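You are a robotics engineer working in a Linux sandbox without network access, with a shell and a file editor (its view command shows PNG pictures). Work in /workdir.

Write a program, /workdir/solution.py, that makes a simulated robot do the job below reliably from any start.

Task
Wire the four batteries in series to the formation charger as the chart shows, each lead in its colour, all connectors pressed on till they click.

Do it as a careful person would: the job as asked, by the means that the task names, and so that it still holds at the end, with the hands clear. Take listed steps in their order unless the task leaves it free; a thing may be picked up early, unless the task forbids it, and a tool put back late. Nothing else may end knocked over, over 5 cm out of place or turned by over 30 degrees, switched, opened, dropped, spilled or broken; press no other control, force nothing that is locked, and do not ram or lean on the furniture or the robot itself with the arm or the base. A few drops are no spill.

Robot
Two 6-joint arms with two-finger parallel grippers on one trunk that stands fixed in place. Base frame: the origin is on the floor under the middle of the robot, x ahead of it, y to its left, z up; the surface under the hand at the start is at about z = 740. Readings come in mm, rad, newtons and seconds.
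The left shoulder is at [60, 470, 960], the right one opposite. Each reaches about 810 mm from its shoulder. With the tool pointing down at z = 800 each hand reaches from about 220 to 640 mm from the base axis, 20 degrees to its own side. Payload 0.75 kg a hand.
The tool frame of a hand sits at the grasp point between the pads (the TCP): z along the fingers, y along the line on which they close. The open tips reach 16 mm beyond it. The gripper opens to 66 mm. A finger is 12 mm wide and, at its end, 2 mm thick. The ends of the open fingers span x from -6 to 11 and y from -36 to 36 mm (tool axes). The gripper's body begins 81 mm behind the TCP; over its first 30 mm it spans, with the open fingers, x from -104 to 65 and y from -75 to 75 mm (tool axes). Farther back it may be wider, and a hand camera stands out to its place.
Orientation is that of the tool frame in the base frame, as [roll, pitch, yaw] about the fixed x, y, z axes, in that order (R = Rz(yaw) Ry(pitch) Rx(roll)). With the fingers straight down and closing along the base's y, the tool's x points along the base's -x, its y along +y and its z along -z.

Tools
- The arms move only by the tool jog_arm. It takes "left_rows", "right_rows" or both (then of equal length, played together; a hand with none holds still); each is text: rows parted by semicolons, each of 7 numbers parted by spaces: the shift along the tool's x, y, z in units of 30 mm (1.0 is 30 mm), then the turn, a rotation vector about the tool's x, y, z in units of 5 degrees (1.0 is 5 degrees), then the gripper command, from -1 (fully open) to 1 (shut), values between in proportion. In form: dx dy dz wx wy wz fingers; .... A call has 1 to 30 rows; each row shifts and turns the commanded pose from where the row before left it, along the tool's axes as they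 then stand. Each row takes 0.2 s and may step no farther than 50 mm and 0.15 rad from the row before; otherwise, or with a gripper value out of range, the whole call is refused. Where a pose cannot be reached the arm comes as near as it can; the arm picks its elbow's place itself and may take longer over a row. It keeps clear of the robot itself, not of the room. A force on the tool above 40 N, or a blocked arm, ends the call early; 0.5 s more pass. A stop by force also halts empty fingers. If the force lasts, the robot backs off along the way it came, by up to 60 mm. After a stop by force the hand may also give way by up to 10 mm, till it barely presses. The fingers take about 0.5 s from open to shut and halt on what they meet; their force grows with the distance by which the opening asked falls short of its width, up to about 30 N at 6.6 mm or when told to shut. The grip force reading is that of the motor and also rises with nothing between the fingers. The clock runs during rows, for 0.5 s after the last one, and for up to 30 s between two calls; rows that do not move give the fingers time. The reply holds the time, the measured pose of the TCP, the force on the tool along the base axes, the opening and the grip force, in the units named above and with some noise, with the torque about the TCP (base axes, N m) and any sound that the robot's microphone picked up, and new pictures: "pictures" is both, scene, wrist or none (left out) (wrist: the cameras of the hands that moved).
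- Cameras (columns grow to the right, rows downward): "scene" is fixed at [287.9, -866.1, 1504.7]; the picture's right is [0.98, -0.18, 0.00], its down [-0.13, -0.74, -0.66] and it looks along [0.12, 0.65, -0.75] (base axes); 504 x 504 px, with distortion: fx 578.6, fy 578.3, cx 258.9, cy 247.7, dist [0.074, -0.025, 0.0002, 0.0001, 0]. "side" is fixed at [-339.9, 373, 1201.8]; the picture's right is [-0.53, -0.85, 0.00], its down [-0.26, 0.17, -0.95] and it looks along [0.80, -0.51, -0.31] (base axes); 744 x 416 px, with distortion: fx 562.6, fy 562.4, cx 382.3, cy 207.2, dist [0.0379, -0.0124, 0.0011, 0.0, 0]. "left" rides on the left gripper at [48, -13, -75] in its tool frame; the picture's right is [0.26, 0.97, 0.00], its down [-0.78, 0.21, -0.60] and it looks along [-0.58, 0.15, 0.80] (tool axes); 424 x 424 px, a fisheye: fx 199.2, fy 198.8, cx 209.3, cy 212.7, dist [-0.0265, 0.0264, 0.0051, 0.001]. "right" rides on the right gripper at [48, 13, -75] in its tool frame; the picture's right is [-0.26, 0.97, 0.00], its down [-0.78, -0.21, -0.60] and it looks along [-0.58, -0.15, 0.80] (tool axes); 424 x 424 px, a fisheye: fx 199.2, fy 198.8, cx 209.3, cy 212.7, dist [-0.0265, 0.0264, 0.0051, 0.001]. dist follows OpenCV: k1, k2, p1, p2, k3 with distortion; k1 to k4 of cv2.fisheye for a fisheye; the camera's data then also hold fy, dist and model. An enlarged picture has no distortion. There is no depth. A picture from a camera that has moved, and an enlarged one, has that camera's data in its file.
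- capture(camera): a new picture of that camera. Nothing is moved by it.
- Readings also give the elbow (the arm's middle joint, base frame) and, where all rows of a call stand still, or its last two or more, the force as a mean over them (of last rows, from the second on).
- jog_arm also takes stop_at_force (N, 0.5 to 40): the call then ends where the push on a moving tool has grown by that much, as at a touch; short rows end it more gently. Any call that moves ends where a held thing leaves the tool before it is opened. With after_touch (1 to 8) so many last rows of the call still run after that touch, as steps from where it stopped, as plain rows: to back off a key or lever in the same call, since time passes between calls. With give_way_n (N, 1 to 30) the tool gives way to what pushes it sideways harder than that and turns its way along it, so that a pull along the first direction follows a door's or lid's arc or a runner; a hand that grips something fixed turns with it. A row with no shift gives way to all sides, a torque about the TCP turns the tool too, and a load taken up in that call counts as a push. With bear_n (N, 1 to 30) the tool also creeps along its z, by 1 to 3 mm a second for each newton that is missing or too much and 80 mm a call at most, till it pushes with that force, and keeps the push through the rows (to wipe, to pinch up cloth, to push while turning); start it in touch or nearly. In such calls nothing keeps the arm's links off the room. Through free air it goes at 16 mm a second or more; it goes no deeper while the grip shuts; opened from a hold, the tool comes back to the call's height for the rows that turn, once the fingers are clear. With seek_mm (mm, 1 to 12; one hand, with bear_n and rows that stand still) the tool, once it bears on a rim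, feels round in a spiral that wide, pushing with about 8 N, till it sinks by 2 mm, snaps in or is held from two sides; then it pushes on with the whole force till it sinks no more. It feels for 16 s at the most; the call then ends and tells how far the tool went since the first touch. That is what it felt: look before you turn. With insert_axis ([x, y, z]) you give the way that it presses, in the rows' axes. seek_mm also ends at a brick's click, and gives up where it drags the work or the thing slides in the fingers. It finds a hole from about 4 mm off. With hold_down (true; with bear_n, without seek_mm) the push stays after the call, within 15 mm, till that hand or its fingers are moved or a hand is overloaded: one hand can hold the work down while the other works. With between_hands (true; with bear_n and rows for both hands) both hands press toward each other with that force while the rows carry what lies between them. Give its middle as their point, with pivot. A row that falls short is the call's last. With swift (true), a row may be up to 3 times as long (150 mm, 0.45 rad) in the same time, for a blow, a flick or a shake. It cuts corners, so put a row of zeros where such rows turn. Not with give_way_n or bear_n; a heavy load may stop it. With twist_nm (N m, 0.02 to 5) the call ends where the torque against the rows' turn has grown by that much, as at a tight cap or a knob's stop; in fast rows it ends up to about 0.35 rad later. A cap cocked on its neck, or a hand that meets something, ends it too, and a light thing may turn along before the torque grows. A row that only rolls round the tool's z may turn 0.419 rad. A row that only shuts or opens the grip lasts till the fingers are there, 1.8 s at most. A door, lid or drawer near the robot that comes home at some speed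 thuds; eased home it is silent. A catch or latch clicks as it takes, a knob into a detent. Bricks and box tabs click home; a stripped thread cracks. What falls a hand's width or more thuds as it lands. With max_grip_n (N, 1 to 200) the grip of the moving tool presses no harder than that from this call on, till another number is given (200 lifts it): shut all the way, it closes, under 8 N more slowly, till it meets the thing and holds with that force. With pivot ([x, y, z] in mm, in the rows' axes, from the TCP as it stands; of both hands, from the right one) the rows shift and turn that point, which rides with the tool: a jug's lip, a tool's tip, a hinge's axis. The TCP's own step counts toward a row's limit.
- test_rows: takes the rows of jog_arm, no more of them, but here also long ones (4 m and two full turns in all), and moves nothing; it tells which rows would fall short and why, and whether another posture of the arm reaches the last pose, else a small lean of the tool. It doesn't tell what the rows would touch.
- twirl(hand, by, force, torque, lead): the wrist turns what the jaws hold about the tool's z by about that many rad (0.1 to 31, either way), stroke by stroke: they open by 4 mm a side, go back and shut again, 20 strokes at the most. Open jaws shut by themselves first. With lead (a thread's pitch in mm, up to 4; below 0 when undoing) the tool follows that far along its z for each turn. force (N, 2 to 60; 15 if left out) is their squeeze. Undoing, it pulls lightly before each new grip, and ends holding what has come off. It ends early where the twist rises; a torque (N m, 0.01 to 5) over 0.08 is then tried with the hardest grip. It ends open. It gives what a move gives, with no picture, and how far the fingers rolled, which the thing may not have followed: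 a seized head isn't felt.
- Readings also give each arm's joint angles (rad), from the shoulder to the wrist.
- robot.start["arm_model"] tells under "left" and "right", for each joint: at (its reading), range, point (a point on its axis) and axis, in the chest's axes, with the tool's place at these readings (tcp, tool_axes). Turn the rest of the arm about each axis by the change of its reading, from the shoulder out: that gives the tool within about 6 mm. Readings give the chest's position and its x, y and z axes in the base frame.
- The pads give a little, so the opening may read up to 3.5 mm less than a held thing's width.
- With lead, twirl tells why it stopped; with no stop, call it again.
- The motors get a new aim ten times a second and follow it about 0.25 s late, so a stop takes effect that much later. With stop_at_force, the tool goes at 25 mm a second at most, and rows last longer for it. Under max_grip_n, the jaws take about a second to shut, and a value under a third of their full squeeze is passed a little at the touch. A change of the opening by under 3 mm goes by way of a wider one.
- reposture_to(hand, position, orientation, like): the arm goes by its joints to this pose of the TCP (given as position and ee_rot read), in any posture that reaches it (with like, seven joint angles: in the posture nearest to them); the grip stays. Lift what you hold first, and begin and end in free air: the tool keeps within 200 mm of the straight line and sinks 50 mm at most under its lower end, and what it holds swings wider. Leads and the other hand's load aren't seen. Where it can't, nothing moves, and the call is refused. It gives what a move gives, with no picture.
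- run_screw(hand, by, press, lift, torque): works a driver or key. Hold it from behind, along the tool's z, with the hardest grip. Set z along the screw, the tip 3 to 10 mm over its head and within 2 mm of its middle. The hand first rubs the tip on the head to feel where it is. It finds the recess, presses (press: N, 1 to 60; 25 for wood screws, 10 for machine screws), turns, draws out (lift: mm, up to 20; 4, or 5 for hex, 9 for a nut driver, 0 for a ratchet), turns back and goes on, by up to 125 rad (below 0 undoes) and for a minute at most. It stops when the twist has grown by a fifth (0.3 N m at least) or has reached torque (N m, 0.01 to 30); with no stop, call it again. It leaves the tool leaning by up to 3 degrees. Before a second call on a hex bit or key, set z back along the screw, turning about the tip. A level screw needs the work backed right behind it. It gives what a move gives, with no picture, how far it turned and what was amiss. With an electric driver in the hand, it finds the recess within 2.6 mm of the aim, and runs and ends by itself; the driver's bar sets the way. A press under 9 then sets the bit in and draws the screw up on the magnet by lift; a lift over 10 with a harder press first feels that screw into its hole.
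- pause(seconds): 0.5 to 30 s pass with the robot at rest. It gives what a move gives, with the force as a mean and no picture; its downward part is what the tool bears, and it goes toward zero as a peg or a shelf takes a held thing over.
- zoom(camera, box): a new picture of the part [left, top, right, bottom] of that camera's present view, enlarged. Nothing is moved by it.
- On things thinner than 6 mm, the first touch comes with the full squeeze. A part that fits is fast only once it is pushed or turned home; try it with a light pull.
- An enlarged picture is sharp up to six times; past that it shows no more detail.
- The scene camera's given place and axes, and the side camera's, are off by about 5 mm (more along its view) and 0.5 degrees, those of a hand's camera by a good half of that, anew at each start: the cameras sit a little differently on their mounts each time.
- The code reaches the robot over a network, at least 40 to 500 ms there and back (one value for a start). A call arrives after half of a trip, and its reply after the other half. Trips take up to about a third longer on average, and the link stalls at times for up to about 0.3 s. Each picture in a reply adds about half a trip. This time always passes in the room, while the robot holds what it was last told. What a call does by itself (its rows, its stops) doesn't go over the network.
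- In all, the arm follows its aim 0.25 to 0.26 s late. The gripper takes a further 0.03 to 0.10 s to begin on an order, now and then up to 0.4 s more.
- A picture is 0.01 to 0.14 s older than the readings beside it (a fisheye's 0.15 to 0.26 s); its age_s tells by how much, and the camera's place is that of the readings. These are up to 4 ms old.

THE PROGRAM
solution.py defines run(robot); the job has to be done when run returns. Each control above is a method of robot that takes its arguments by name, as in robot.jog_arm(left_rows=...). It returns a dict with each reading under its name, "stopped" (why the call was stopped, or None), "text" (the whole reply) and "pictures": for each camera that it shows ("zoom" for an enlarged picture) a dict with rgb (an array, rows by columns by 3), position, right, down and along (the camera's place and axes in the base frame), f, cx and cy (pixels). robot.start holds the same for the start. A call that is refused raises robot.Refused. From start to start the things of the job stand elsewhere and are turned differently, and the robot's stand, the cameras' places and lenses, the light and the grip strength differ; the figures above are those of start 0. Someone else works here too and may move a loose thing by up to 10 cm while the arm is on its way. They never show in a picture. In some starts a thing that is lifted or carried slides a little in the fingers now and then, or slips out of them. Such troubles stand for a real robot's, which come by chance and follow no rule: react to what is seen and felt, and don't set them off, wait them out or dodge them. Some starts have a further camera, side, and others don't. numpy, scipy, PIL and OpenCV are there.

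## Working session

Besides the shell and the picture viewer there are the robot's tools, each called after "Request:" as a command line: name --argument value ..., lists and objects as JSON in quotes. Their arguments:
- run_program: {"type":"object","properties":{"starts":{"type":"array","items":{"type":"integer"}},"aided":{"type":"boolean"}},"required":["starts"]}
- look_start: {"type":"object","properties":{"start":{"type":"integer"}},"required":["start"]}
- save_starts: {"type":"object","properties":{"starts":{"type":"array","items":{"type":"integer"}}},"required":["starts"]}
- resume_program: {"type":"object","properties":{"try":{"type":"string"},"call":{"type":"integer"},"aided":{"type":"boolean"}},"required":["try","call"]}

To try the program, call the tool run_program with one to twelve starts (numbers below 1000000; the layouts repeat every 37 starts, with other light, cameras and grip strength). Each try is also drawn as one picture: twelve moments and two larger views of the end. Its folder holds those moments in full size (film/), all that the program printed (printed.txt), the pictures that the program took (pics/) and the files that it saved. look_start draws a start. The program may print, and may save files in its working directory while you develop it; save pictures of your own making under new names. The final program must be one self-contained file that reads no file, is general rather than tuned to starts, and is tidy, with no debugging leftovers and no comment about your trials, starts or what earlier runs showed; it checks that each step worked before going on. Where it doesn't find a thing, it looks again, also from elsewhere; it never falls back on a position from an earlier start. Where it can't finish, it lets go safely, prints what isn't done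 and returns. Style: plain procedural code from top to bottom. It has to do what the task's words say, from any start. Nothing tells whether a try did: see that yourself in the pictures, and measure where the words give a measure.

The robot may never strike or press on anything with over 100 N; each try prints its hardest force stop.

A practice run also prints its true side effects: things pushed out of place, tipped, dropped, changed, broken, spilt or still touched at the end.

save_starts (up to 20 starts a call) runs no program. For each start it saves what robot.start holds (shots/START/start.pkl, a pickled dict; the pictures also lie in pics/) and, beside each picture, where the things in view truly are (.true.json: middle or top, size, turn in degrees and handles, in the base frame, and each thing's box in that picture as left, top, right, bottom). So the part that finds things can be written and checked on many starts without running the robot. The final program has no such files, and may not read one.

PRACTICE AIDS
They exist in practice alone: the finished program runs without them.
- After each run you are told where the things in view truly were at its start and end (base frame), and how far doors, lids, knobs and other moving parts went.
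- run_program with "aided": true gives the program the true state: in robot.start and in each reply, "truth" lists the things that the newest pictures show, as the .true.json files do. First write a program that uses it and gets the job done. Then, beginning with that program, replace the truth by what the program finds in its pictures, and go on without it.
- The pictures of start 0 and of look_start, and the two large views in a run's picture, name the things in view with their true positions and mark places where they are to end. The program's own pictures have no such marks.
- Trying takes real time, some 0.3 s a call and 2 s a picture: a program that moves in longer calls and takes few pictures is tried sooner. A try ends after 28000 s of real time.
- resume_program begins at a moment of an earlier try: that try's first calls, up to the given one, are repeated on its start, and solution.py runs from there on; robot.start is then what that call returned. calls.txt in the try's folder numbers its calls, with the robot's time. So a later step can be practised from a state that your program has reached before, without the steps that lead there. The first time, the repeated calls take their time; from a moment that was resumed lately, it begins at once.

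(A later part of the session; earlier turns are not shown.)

Request:
run_program --starts '[37,38,40,41,42,48,51,53,56,64,67,70]' --aided true

```text
start 37: the program ran to its end; ended at 1359 s after 628 calls; force stops 0; side effects: none; picture: runs/026_start37/film.png
truly, at the start (base frame, mm): red lead middle [507.0, 180.0, 768.0]; red connector middle [438.0, 232.0, 756.0], turned 63.0 degrees; red connector middle [540.0, 55.0, 756.0], turned 117.0 degrees; black lead middle [363.0, -355.0, 749.0]; black connector middle [274.0, -423.0, 756.0], turned 53.0 degrees; black connector middle [479.0, -379.0, 756.0], turned 169.0 degrees; black lead middle [379.0, -419.0, 749.0]; black connector middle [284.0, -479.0, 756.0], turned 112.0 degrees; black connector middle [489.0, -431.0, 756.0], turned 91.0 degrees; black lead middle [370.0, -541.0, 752.0]; black connector middle [499.0, -565.0, 756.0], turned -162.0 degrees; black connector middle [286.0, -539.0, 756.0], turned 123.0 degrees; blue lead middle [549.0, 257.0, 752.0]; blue connector middle [467.0, 180.0, 756.0], turned 15.0 degrees; blue connector middle [505.0, 326.0, 756.0], turned 8.0 degrees
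truly, at the end (base frame, mm): red lead middle [349.0, 71.0, 873.0]; red connector middle [363.0, 70.0, 847.0], turned 109.0 degrees; red connector middle [363.0, -25.0, 847.0], turned 141.0 degrees; black lead middle [496.0, -160.0, 851.0]; black connector middle [485.0, -112.0, 849.0], turned -13.0 degrees; black connector middle [487.0, -186.0, 847.0], turned -50.0 degrees; black lead middle [432.0, -329.0, 828.0]; black connector middle [363.0, -274.0, 848.0], turned -52.0 degrees; black connector middle [487.0, -274.0, 848.0], turned -111.0 degrees; black lead middle [380.0, -162.0, 860.0]; black connector middle [363.0, -186.0, 847.0], turned -121.0 degrees; black connector middle [364.0, -114.0, 847.0], turned 76.0 degrees; blue lead middle [462.0, 38.0, 845.0]; blue connector middle [487.0, -26.0, 847.0], turned 179.0 degrees; blue connector middle [488.0, 70.0, 848.0], turned 76.0 degrees; knurled thumb nut middle [350.0, -640.0, 750.0], turned -90.0 degrees

start 38: the program ran to its end; ended at 2100 s after 903 calls; force stops 1, the hardest at 41 N; side effects: form plug3a is still touched; form black lead2 is still touched; picture: runs/026_start38/film.png
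truly, at the start (base frame, mm): red lead middle [583.0, 346.0, 765.0]; red connector middle [598.0, 467.0, 756.0], turned -142.0 degrees; red connector middle [635.0, 279.0, 756.0], turned -129.0 degrees; black lead middle [302.0, -28.0, 749.0]; black connector middle [350.0, 34.0, 756.0], turned 145.0 degrees; black connector middle [321.0, -62.0, 756.0], turned -77.0 degrees; black lead middle [442.0, -331.0, 759.0]; black connector middle [332.0, -327.0, 756.0], turned -95.0 degrees; black connector middle [540.0, -279.0, 756.0], turned -61.0 degrees; black lead middle [410.0, -366.0, 755.0]; black connector middle [322.0, -385.0, 756.0], turned -179.0 degrees; black connector middle [529.0, -341.0, 756.0], turned 146.0 degrees; blue lead middle [482.0, 418.0, 749.0]; blue connector middle [387.0, 361.0, 756.0], turned 83.0 degrees; blue connector middle [570.0, 371.0, 757.0], turned 84.0 degrees; knurled thumb nut middle [400.0, -490.0, 750.0], turned -90.0 degrees
truly, at the end (base frame, mm): red lead middle [399.0, 192.0, 858.0]; red connector middle [413.0, 124.0, 847.0], turned 169.0 degrees; red connector middle [413.0, 220.0, 847.0], turned 107.0 degrees; black lead middle [412.0, -23.0, 854.0]; black connector middle [412.0, 36.0, 848.0], turned -172.0 degrees; black connector middle [414.0, -36.0, 847.0], turned -62.0 degrees; black lead middle [539.0, -48.0, 863.0]; black connector middle [537.0, 36.0, 847.0], turned -170.0 degrees; black connector middle [536.0, -36.0, 848.0], turned -28.0 degrees; black lead middle [481.0, -149.0, 840.0]; black connector middle [537.0, -124.0, 847.0], turned -113.0 degrees; black connector middle [413.0, -124.0, 848.0], turned -99.0 degrees; blue lead middle [490.0, 197.0, 843.0]; blue connector middle [538.0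, 124.0, 847.0], turned 101.0 degrees; blue connector middle [538.0, 221.0, 849.0], turned -163.0 degrees; wiring chart middle [781.0, 51.0, 873.0], turned -87.0 degrees

start 40: the program ran to its end; ended at 2106 s after 962 calls; force stops 0; side effects: none; picture: runs/026_start40/film.png
truly, at the start (base frame, mm): red lead middle [408.0, 333.0, 756.0]; red connector middle [324.0, 316.0, 756.0], turned 166.0 degrees; red connector middle [529.0, 361.0, 756.0], turned -113.0 degrees; black lead middle [387.0, -249.0, 749.0]; black connector middle [331.0, -278.0, 756.0], turned -174.0 degrees; black connector middle [461.0, -191.0, 756.0], turned -48.0 degrees; black lead middle [433.0, -283.0, 749.0]; black connector middle [334.0, -329.0, 756.0], turned 34.0 degrees; black connector middle [538.0, -284.0, 756.0], turned -138.0 degrees; black lead middle [551.0, -128.0, 802.0]; black connector middle [566.0, -171.0, 757.0], turned 177.0 degrees; black connector middle [590.0, -129.0, 757.0], turned 80.0 degrees; blue lead middle [450.0, 423.0, 756.0]; blue connector middle [335.0, 371.0, 756.0], turned 57.0 degrees; blue connector middle [541.0, 416.0, 756.0], turned -8.0 degrees
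truly, at the end (base frame, mm): red lead middle [398.0, 186.0, 843.0]; red connector middle [413.0, 125.0, 847.0], turned 155.0 degrees; red connector middle [413.0, 220.0, 848.0], turned 131.0 degrees; black lead middle [508.0, -131.0, 809.0]; black connector middle [544.0, -213.0, 757.0], turned 87.0 degrees; black connector middle [537.0, -38.0, 848.0], turned -83.0 degrees; black lead middle [372.0, -41.0, 860.0]; black connector middle [412.0, 36.0, 847.0], turned -120.0 degrees; black connector middle [413.0, -36.0, 847.0], turned -120.0 degrees; black lead middle [471.0, -227.0, 826.0]; black connector middle [458.0, -299.0, 751.0], turned -156.0 degrees; blue lead middle [552.0, 179.0, 865.0]; blue connector middle [537.0, 219.0, 847.0], turned 86.0 degrees; blue connector middle [536.0, 124.0, 849.0], turned 48.0 degrees; drive cone middle [490.0, -500.0, 754.0], turned -90.0 degrees; knurled thumb nut middle [400.0, -490.0, 750.0], turned -90.0 degrees

start 41: the program ran to its end; ended at 2101 s after 863 calls; force stops 0; side effects: none; picture: runs/026_start41/film.png
truly, at the start (base frame, mm): red lead middle [478.0, 331.0, 749.0]; red connector middle [374.0, 267.0, 756.0], turned 19.0 degrees; red connector middle [579.0, 311.0, 756.0], turned 141.0 degrees; black lead middle [496.0, -271.0, 749.0]; black connector middle [427.0, -334.0, 756.0], turned 74.0 degrees; black connector middle [577.0, -280.0, 756.0], turned -120.0 degrees; black lead middle [469.0, -272.0, 752.0]; black connector middle [532.0, -297.0, 756.0], turned -64.0 degrees; black connector middle [376.0, -251.0, 756.0], turned 165.0 degrees; black lead middle [465.0, -389.0, 796.0]; black connector middle [389.0, -411.0, 751.0], turned 164.0 degrees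; black connector middle [544.0, -411.0, 751.0], turned 41.0 degrees; blue lead middle [485.0, 364.0, 751.0]; blue connector middle [384.0, 322.0, 756.0], turned 14.0 degrees; blue connector middle [588.0, 366.0, 756.0], turned -134.0 degrees; knurled thumb nut middle [450.0, -540.0, 750.0], turned -90.0 degrees
truly, at the end (base frame, mm): red lead middle [444.0, 161.0, 851.0]; red connector middle [464.0, 74.0, 848.0], turned 76.0 degrees; red connector middle [463.0, 170.0, 846.0], turned 119.0 degrees; black lead middle [648.0, -133.0, 806.0]; black connector middle [618.0, -229.0, 751.0], turned 68.0 degrees; black connector middle [588.0, -86.0, 847.0], turned 24.0 degrees; black lead middle [540.0, -174.0, 848.0]; black connector middle [587.0, -174.0, 847.0], turned 162.0 degrees; black connector middle [463.0, -174.0, 848.0], turned 11.0 degrees; black lead middle [485.0, -80.0, 846.0]; black connector middle [463.0, -86.0, 847.0], turned -122.0 degrees; black connector middle [463.0, -15.0, 847.0], turned -145.0 degrees; blue lead middle [539.0, 160.0, 853.0]; blue connector middle [587.0, 75.0, 847.0], turned 127.0 degrees; blue connector middle [587.0, 170.0, 847.0], turned 111.0 degrees; drive cone middle [540.0, -550.0, 754.0], turned -90.0 degrees

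start 42: the program ran to its end; ended at 1625 s after 697 calls; force stops 0; side effects: none; picture: runs/026_start42/film.png
truly, at the start (base frame, mm): red lead middle [612.0, 135.0, 756.0]; red connector middle [602.0, 212.0, 756.0], turned 54.0 degrees; red connector middle [606.0, 6.0, 756.0], turned 121.0 degrees; black lead middle [398.0, -345.0, 753.0]; black connector middle [324.0, -374.0, 756.0], turned -172.0 degrees; black connector middle [529.0, -329.0, 757.0], turned -153.0 degrees; black lead middle [401.0, -540.0, 752.0]; black connector middle [345.0, -439.0, 756.0], turned -92.0 degrees; black connector middle [491.0, -526.0, 756.0], turned -109.0 degrees; black lead middle [371.0, -335.0, 755.0]; black connector middle [310.0, -223.0, 756.0], turned -61.0 degrees; black connector middle [431.0, -342.0, 756.0], turned -83.0 degrees; blue lead middle [456.0, 287.0, 750.0]; blue connector middle [334.0, 271.0, 756.0], turned 48.0 degrees; blue connector middle [539.0, 317.0, 756.0], turned -63.0 degrees; knurled thumb nut middle [400.0, -590.0, 750.0], turned -90.0 degrees
truly, at the end (base frame, mm): red lead middle [416.0, 84.0, 861.0]; red connector middle [413.0, 119.0, 847.0], turned 87.0 degrees; red connector middle [413.0, 24.0, 848.0], turned 158.0 degrees; black lead middle [500.0, -143.0, 850.0]; black connector middle [537.0, -64.0, 848.0], turned -88.0 degrees; black connector middle [537.0, -136.0, 848.0], turned -83.0 degrees; black lead middle [376.0, -140.0, 860.0]; black connector middle [412.0, -136.0, 847.0], turned -107.0 degrees; black connector middle [413.0, -64.0, 847.0], turned -101.0 degrees; black lead middle [464.0, -257.0, 861.0]; black connector middle [537.0, -224.0, 847.0], turned -132.0 degrees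; black connector middle [413.0, -223.0, 848.0], turned -109.0 degrees; blue lead middle [569.0, 77.0, 835.0]; blue connector middle [537.0, 120.0, 847.0], turned 82.0 degrees; blue connector middle [537.0, 24.0, 847.0], turned -47.0 degrees; knurled thumb nut middle [400.0, -590.0, 750.0], turned -90.0 degrees

start 48: the program ran to its end; ended at 1559 s after 670 calls; force stops 0; side effects: none; picture: runs/026_start48/film.png
truly, at the start (base frame, mm): red lead middle [470.0, 281.0, 749.0]; red connector middle [374.0, 217.0, 756.0], turned 25.0 degrees; red connector middle [579.0, 261.0, 756.0], turned 162.0 degrees; black lead middle [483.0, -335.0, 758.0]; black connector middle [374.0, -374.0, 756.0], turned 98.0 degrees; black connector middle [579.0, -328.0, 756.0], turned 3.0 degrees; black lead middle [495.0, -415.0, 757.0]; black connector middle [383.0, -428.0, 756.0], turned -81.0 degrees; black connector middle [588.0, -383.0, 756.0], turned 15.0 degrees; black lead middle [459.0, -435.0, 760.0]; black connector middle [375.0, -485.0, 756.0], turned 145.0 degrees; black connector middle [579.0, -439.0, 756.0], turned 111.0 degrees; blue lead middle [487.0, 294.0, 755.0]; blue connector middle [384.0, 271.0, 756.0], turned -72.0 degrees; blue connector middle [589.0, 316.0, 756.0], turned 107.0 degrees
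truly, at the end (base frame, mm): red lead middle [459.0, 121.0, 875.0]; red connector middle [463.0, 119.0, 848.0], turned 114.0 degrees; red connector middle [462.0, 23.0, 848.0], turned 106.0 degrees; black lead middle [567.0, -111.0, 841.0]; black connector middle [588.0, -135.0, 847.0], turned -105.0 degrees; black connector middle [587.0, -64.0, 847.0], turned 77.0 degrees; black lead middle [452.0, -116.0, 850.0]; black connector middle [463.0, -64.0, 847.0], turned -139.0 degrees; black connector middle [463.0, -136.0, 847.0], turned -110.0 degrees; black lead middle [507.0, -219.0, 852.0]; black connector middle [587.0, -225.0, 848.0], turned -105.0 degrees; black connector middle [462.0, -224.0, 848.0], turned -139.0 degrees; blue lead middle [554.0, 108.0, 860.0]; blue connector middle [588.0, 23.0, 847.0], turned 59.0 degrees; blue connector middle [587.0, 120.0, 847.0], turned 97.0 degrees; knurled thumb nut middle [450.0, -590.0, 750.0], turned -90.0 degrees

start 51: the program ran to its end; ended at 2101 s after 882 calls; force stops 0; side effects: none; picture: runs/026_start51/film.png
truly, at the start (base frame, mm): red lead middle [320.0, 124.0, 754.0]; red connector middle [354.0, 38.0, 756.0], turned -109.0 degrees; red connector middle [319.0, 217.0, 756.0], turned 133.0 degrees; black lead middle [452.0, -324.0, 750.0]; black connector middle [362.0, -319.0, 756.0], turned 0.0 degrees; black connector middle [501.0, -402.0, 756.0], turned 158.0 degrees; black lead middle [439.0, -371.0, 751.0]; black connector middle [334.0, -429.0, 756.0], turned 85.0 degrees; black connector middle [538.0, -384.0, 756.0], turned 81.0 degrees; black lead middle [610.0, -398.0, 770.0]; black connector middle [552.0, -401.0, 756.0], turned 174.0 degrees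; black connector middle [672.0, -450.0, 756.0], turned 29.0 degrees; blue lead middle [437.0, 265.0, 758.0]; blue connector middle [334.0, 273.0, 756.0], turned -115.0 degrees; blue connector middle [539.0, 316.0, 756.0], turned -70.0 degrees
truly, at the end (base frame, mm): red lead middle [392.0, 79.0, 858.0]; red connector middle [413.0, 23.0, 847.0], turned -173.0 degrees; red connector middle [413.0, 120.0, 848.0], turned 125.0 degrees; black lead middle [549.0, -124.0, 861.0]; black connector middle [537.0, -136.0, 847.0], turned -79.0 degrees; black connector middle [534.0, -56.0, 854.0], turned -103.0 degrees; black lead middle [357.0, -217.0, 796.0]; black connector middle [413.0, -136.0, 846.0], turned -128.0 degrees; black connector middle [336.0, -309.0, 751.0], turned -98.0 degrees; black lead middle [610.0, -399.0, 769.0]; black connector middle [551.0, -401.0, 756.0], turned 173.0 degrees; black connector middle [672.0, -450.0, 756.0], turned 28.0 degrees; blue lead middle [551.0, 93.0, 851.0]; blue connector middle [537.0, 24.0, 848.0], turned 94.0 degrees; blue connector middle [537.0, 120.0, 847.0], turned 86.0 degrees; wiring chart middle [779.0, -91.0, 873.0], turned -99.0 degrees

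start 53: the program ran to its end; ended at 2109 s after 907 calls; force stops 0; side effects: none; picture: runs/026_start53/film.png
truly, at the start (base frame, mm): red lead middle [528.0, 145.0, 781.0]; red connector middle [577.0, 246.0, 756.0], turned -150.0 degrees; red connector middle [579.0, 84.0, 756.0], turned -172.0 degrees; black lead middle [581.0, -39.0, 773.0]; black connector middle [561.0, 34.0, 756.0], turned -120.0 degrees; black connector middle [573.0, -47.0, 756.0], turned 30.0 degrees; black lead middle [395.0, -270.0, 752.0]; black connector middle [284.0, -329.0, 756.0], turned 67.0 degrees; black connector middle [489.0, -285.0, 756.0], turned 74.0 degrees; black lead middle [525.0, -414.0, 783.0]; black connector middle [546.0, -434.0, 756.0], turned -123.0 degrees; black connector middle [520.0, -397.0, 756.0], turned 22.0 degrees; blue lead middle [386.0, 394.0, 752.0]; blue connector middle [284.0, 371.0, 756.0], turned 93.0 degrees; blue connector middle [489.0, 416.0, 756.0], turned -90.0 degrees; wiring chart middle [743.0, 64.0, 873.0], turned -90.0 degrees
truly, at the end (base frame, mm): red lead middle [352.0, 164.0, 867.0]; red connector middle [363.0, 218.0, 850.0], turned 102.0 degrees; red connector middle [363.0, 124.0, 847.0], turned 172.0 degrees; black lead middle [574.0, -24.0, 773.0]; black connector middle [561.0, 36.0, 756.0], turned -130.0 degrees; black connector middle [571.0, -43.0, 756.0], turned 67.0 degrees; black lead middle [483.0, -33.0, 851.0]; black connector middle [487.0, -36.0, 847.0], turned -75.0 degrees; black connector middle [487.0, 36.0, 847.0], turned -136.0 degrees; black lead middle [353.0, -8.0, 882.0]; black connector middle [363.0, -36.0, 847.0], turned -121.0 degrees; black connector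 middle [365.0, 37.0, 848.0], turned -173.0 degrees; blue lead middle [469.0, 216.0, 863.0]; blue connector middle [487.0, 220.0, 847.0], turned 68.0 degrees; blue connector middle [487.0, 124.0, 847.0], turned 163.0 degrees; wiring chart middle [743.0, 64.0, 873.0], turned -90.0 degrees

start 56: the program ran to its end; ended at 2102 s after 956 calls; force stops 2, the hardest at 46 N; side effects: none; picture: runs/026_start56/film.png
truly, at the start (base frame, mm): red lead middle [374.0, 141.0, 749.0]; red connector middle [274.0, 116.0, 756.0], turned 74.0 degrees; red connector middle [478.0, 161.0, 756.0], turned -110.0 degrees; black lead middle [316.0, -202.0, 781.0]; black connector middle [277.0, -273.0, 756.0], turned 99.0 degrees; black connector middle [313.0, -223.0, 757.0], turned 8.0 degrees; black lead middle [365.0, -503.0, 754.0]; black connector middle [284.0, -528.0, 756.0], turned 134.0 degrees; black connector middle [489.0, -484.0, 756.0], turned -128.0 degrees; black lead middle [368.0, -549.0, 750.0]; black connector middle [274.0, -583.0, 756.0], turned 88.0 degrees; black connector middle [478.0, -538.0, 756.0], turned -128.0 degrees; blue lead middle [559.0, 50.0, 753.0]; blue connector middle [574.0, 166.0, 756.0], turned -128.0 degrees; blue connector middle [544.0, -28.0, 756.0], turned 170.0 degrees
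truly, at the end (base frame, mm): red lead middle [342.0, -2.0, 846.0]; red connector middle [365.0, -76.0, 848.0], turned 140.0 degrees; red connector middle [363.0, 20.0, 847.0], turned 149.0 degrees; black lead middle [336.0, -322.0, 803.0]; black connector middle [363.0, -236.0, 847.0], turned -111.0 degrees; black connector middle [359.0, -406.0, 751.0], turned 107.0 degrees; black lead middle [432.0, -401.0, 796.0]; black connector middle [437.0, -485.0, 759.0], turned 55.0 degrees; black connector middle [487.0, -324.0, 847.0], turned -105.0 degrees; black lead middle [474.0, -238.0, 846.0]; black connector middle [487.0, -164.0, 847.0], turned -73.0 degrees; black connector middle [487.0, -236.0, 847.0], turned -60.0 degrees; blue lead middle [439.0, -13.0, 837.0]; blue connector middle [488.0, 21.0, 848.0], turned 118.0 degrees; blue connector middle [487.0, -75.0, 847.0], turned 165.0 degrees; drive cone middle [440.0, -700.0, 754.0], turned -90.0 degrees

start 64: the program ran to its end; ended at 2105 s after 872 calls; force stops 0; side effects: none; picture: runs/026_start64/film.png
truly, at the start (base frame, mm): red lead middle [482.0, 379.0, 749.0]; red connector middle [374.0, 317.0, 756.0], turned 15.0 degrees; red connector middle [578.0, 361.0, 756.0], turned 128.0 degrees; black lead middle [462.0, -256.0, 756.0]; black connector middle [373.0, -274.0, 756.0], turned 160.0 degrees; black connector middle [579.0, -229.0, 756.0], turned -98.0 degrees; black lead middle [516.0, -187.0, 760.0]; black connector middle [607.0, -172.0, 756.0], turned -94.0 degrees; black connector middle [482.0, -184.0, 756.0], turned -169.0 degrees; black lead middle [478.0, -328.0, 749.0]; black connector middle [374.0, -383.0, 756.0], turned -4.0 degrees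; black connector middle [579.0, -339.0, 756.0], turned 135.0 degrees; blue lead middle [476.0, 389.0, 761.0]; blue connector middle [383.0, 372.0, 756.0], turned 177.0 degrees; blue connector middle [589.0, 416.0, 756.0], turned -92.0 degrees
truly, at the end (base frame, mm): red lead middle [423.0, 204.0, 851.0]; red connector middle [463.0, 124.0, 847.0], turned 128.0 degrees; red connector middle [463.0, 219.0, 848.0], turned 115.0 degrees; black lead middle [597.0, -127.0, 809.0]; black connector middle [666.0, -120.0, 757.0], turned 164.0 degrees; black connector middle [516.0, -80.0, 846.0], turned -81.0 degrees; black lead middle [437.0, -25.0, 876.0]; black connector middle [463.0, -34.0, 848.0], turned -86.0 degrees; black connector middle [465.0, 36.0, 848.0], turned -172.0 degrees; black lead middle [482.0, -123.0, 846.0]; black connector middle [587.0, -123.0, 847.0], turned 166.0 degrees; black connector middle [464.0, -125.0, 847.0], turned -109.0 degrees; blue lead middle [562.0, 176.0, 850.0]; blue connector middle [587.0, 220.0, 848.0], turned 77.0 degrees; blue connector middle [586.0, 124.0, 847.0], turned -150.0 degrees; knurled thumb nut middle [450.0, -490.0, 750.0], turned -90.0 degrees

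start 67: the program ran to its end; ended at 2100 s after 969 calls; force stops 1, the hardest at 40 N; side effects: none; picture: runs/026_start67/film.png
truly, at the start (base frame, mm): red lead middle [421.0, 340.0, 757.0]; red connector middle [323.0, 317.0, 756.0], turned -102.0 degrees; red connector middle [530.0, 361.0, 756.0], turned 99.0 degrees; black lead middle [433.0, -289.0, 755.0]; black connector middle [342.0, -265.0, 756.0], turned -124.0 degrees; black connector middle [519.0, -224.0, 756.0], turned -59.0 degrees; black lead middle [592.0, -146.0, 769.0]; black connector middle [652.0, -67.0, 756.0], turned -158.0 degrees; black connector middle [568.0, -245.0, 756.0], turned 30.0 degrees; black lead middle [678.0, -361.0, 749.0]; black connector middle [586.0, -397.0, 756.0], turned 55.0 degrees; black connector middle [728.0, -272.0, 756.0], turned -114.0 degrees; blue lead middle [689.0, 423.0, 752.0]; blue connector middle [604.0, 407.0, 756.0], turned -24.0 degrees; blue connector middle [679.0, 411.0, 756.0], turned 90.0 degrees
truly, at the end (base frame, mm): red lead middle [369.0, 190.0, 840.0]; red connector middle [413.0, 124.0, 847.0], turned 137.0 degrees; red connector middle [413.0, 219.0, 848.0], turned 109.0 degrees; black lead middle [405.0, -8.0, 852.0]; black connector middle [413.0, -35.0, 848.0], turned -118.0 degrees; black connector middle [411.0, 36.0, 848.0], turned -152.0 degrees; black lead middle [524.0, -125.0, 823.0]; black connector middle [498.0, -201.0, 751.0], turned -148.0 degrees; black connector middle [537.0, -36.0, 847.0], turned -36.0 degrees; black lead middle [461.0, -189.0, 849.0]; black connector middle [412.0, -124.0, 847.0], turned -99.0 degrees; black connector middle [537.0, -124.0, 847.0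], turned -136.0 degrees; blue lead middle [548.0, 181.0, 853.0]; blue connector middle [537.0, 123.0, 847.0], turned 63.0 degrees; blue connector middle [537.0, 219.0, 847.0], turned 47.0 degrees; wiring chart middle [833.0, 41.0, 873.0], turned -86.0 degrees

start 70: the program ran to its end; ended at 2101 s after 860 calls; force stops 0; side effects: form plug2a is still touched; picture: runs/026_start70/film.png
truly, at the start (base frame, mm): red lead middle [454.0, 194.0, 751.0]; red connector middle [376.0, 165.0, 756.0], turned -122.0 degrees; red connector middle [578.0, 212.0, 756.0], turned -154.0 degrees; black lead middle [517.0, -443.0, 758.0]; black connector middle [514.0, -349.0, 756.0], turned 8.0 degrees; black connector middle [441.0, -518.0, 756.0], turned -31.0 degrees; black lead middle [475.0, -456.0, 753.0]; black connector middle [384.0, -480.0, 756.0], turned 147.0 degrees; black connector middle [589.0, -433.0, 756.0], turned -93.0 degrees; black lead middle [471.0, -463.0, 749.0]; black connector middle [374.0, -533.0, 756.0], turned 40.0 degrees; black connector middle [579.0, -489.0, 756.0], turned 151.0 degrees; blue lead middle [481.0, 242.0, 757.0]; blue connector middle [383.0, 221.0, 756.0], turned -109.0 degrees; blue connector middle [589.0, 265.0, 756.0], turned 102.0 degrees
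truly, at the end (base frame, mm): red lead middle [429.0, 38.0, 854.0]; red connector middle [463.0, 69.0, 848.0], turned 175.0 degrees; red connector middle [463.0, -26.0, 847.0], turned -180.0 degrees; black lead middle [603.0, -179.0, 850.0]; black connector middle [587.0, -116.0, 848.0], turned -103.0 degrees; black connector middle [588.0, -186.0, 847.0], turned -90.0 degrees; black lead middle [417.0, -350.0, 793.0]; black connector middle [431.0, -402.0, 761.0], turned 8.0 degrees; black connector middle [463.0, -274.0, 848.0], turned -94.0 degrees; black lead middle [418.0, -194.0, 851.0]; black connector middle [463.0, -114.0, 847.0], turned -154.0 degrees; black connector middle [464.0, -185.0, 848.0], turned -131.0 degrees; blue lead middle [569.0, 55.0, 866.0]; blue connector middle [587.0, -26.0, 847.0], turned 5.0 degrees; blue connector middle [588.0, 70.0, 847.0], turned 82.0 degrees; knurled thumb nut middle [450.0, -640.0, 750.0], turned -90.0 degrees
```

```bash
cd /workdir && ls && wc -l src/*.py && cat lg.sh && ls runs | tail -15
```

```text
build.sh
cal18.pkl
cal18p.pkl
caldata.pkl
calobs.pkl
cam.py
core.py
data17_18.pkl
data17_33.pkl
ed.py
exp.py
fake.py
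fixes.json
kin.py
lg.sh
lib0.py
m1.py
m10.py
m11.py
m12.py
m13.py
m14.py
m15.py
m16.py
m17.py
m18.py
m19.py
m2.py
m20.py
m21.py
m22.py
m23.py
m24.py
m25.py
m26.py
m27.py
m28.py
m29.py
m3.py
m30.py
m4.py
m5.py
m6.py
m7.py
m8.py
m9.py
mont.py
n1.py
n2.py
n3.py
n4.py
n5.py
n6.py
n7.py
p1.py
p2.py
p3.py
p4.py
p5.py
pics
q1.py
q2.py
q3.py
r1.py
r10.py
r11.py
r12.py
r13.py
r14.py
r2.py
r3.py
r4.py
r5.py
r6.py
r7.py
r8.py
r9.py
runs
sheet.py
shots
solution.py
src
src_v1
src_v2
src_v3
src_v4
start0
tr.py
view
vis.py
   370 src/a_base.py
   129 src/b_air.py
   147 src/b_cal.py
   397 src/c_see.py
   229 src/d_plan.py
    27 src/dev.py
   232 src/e_act.py
   150 src/exp.py
   154 src/f_job.py
   120 src/hooks.py
    19 src/x1.py
    36 src/z_run.py
  2010 total
#!/bin/bash
# compact log: lg.sh run start [from] [to]
awk -v a=${3:-0} -v b=${4:-99999} '/^\[[0-9]+s/{t=substr($1,2)+0} t>=a&&t<=b' runs/$1_start$2/log.txt | sed -e 's/it sank and bears again, or is held fro/sank/' -e 's/ off 0.0//' -e 's/ cpu [0-9]*$//'
024_start70
025_start53
025_start64
026_start37
026_start38
026_start40
026_start41
026_start42
026_start48
026_start51
026_start53
026_start56
026_start64
026_start67
026_start70
```

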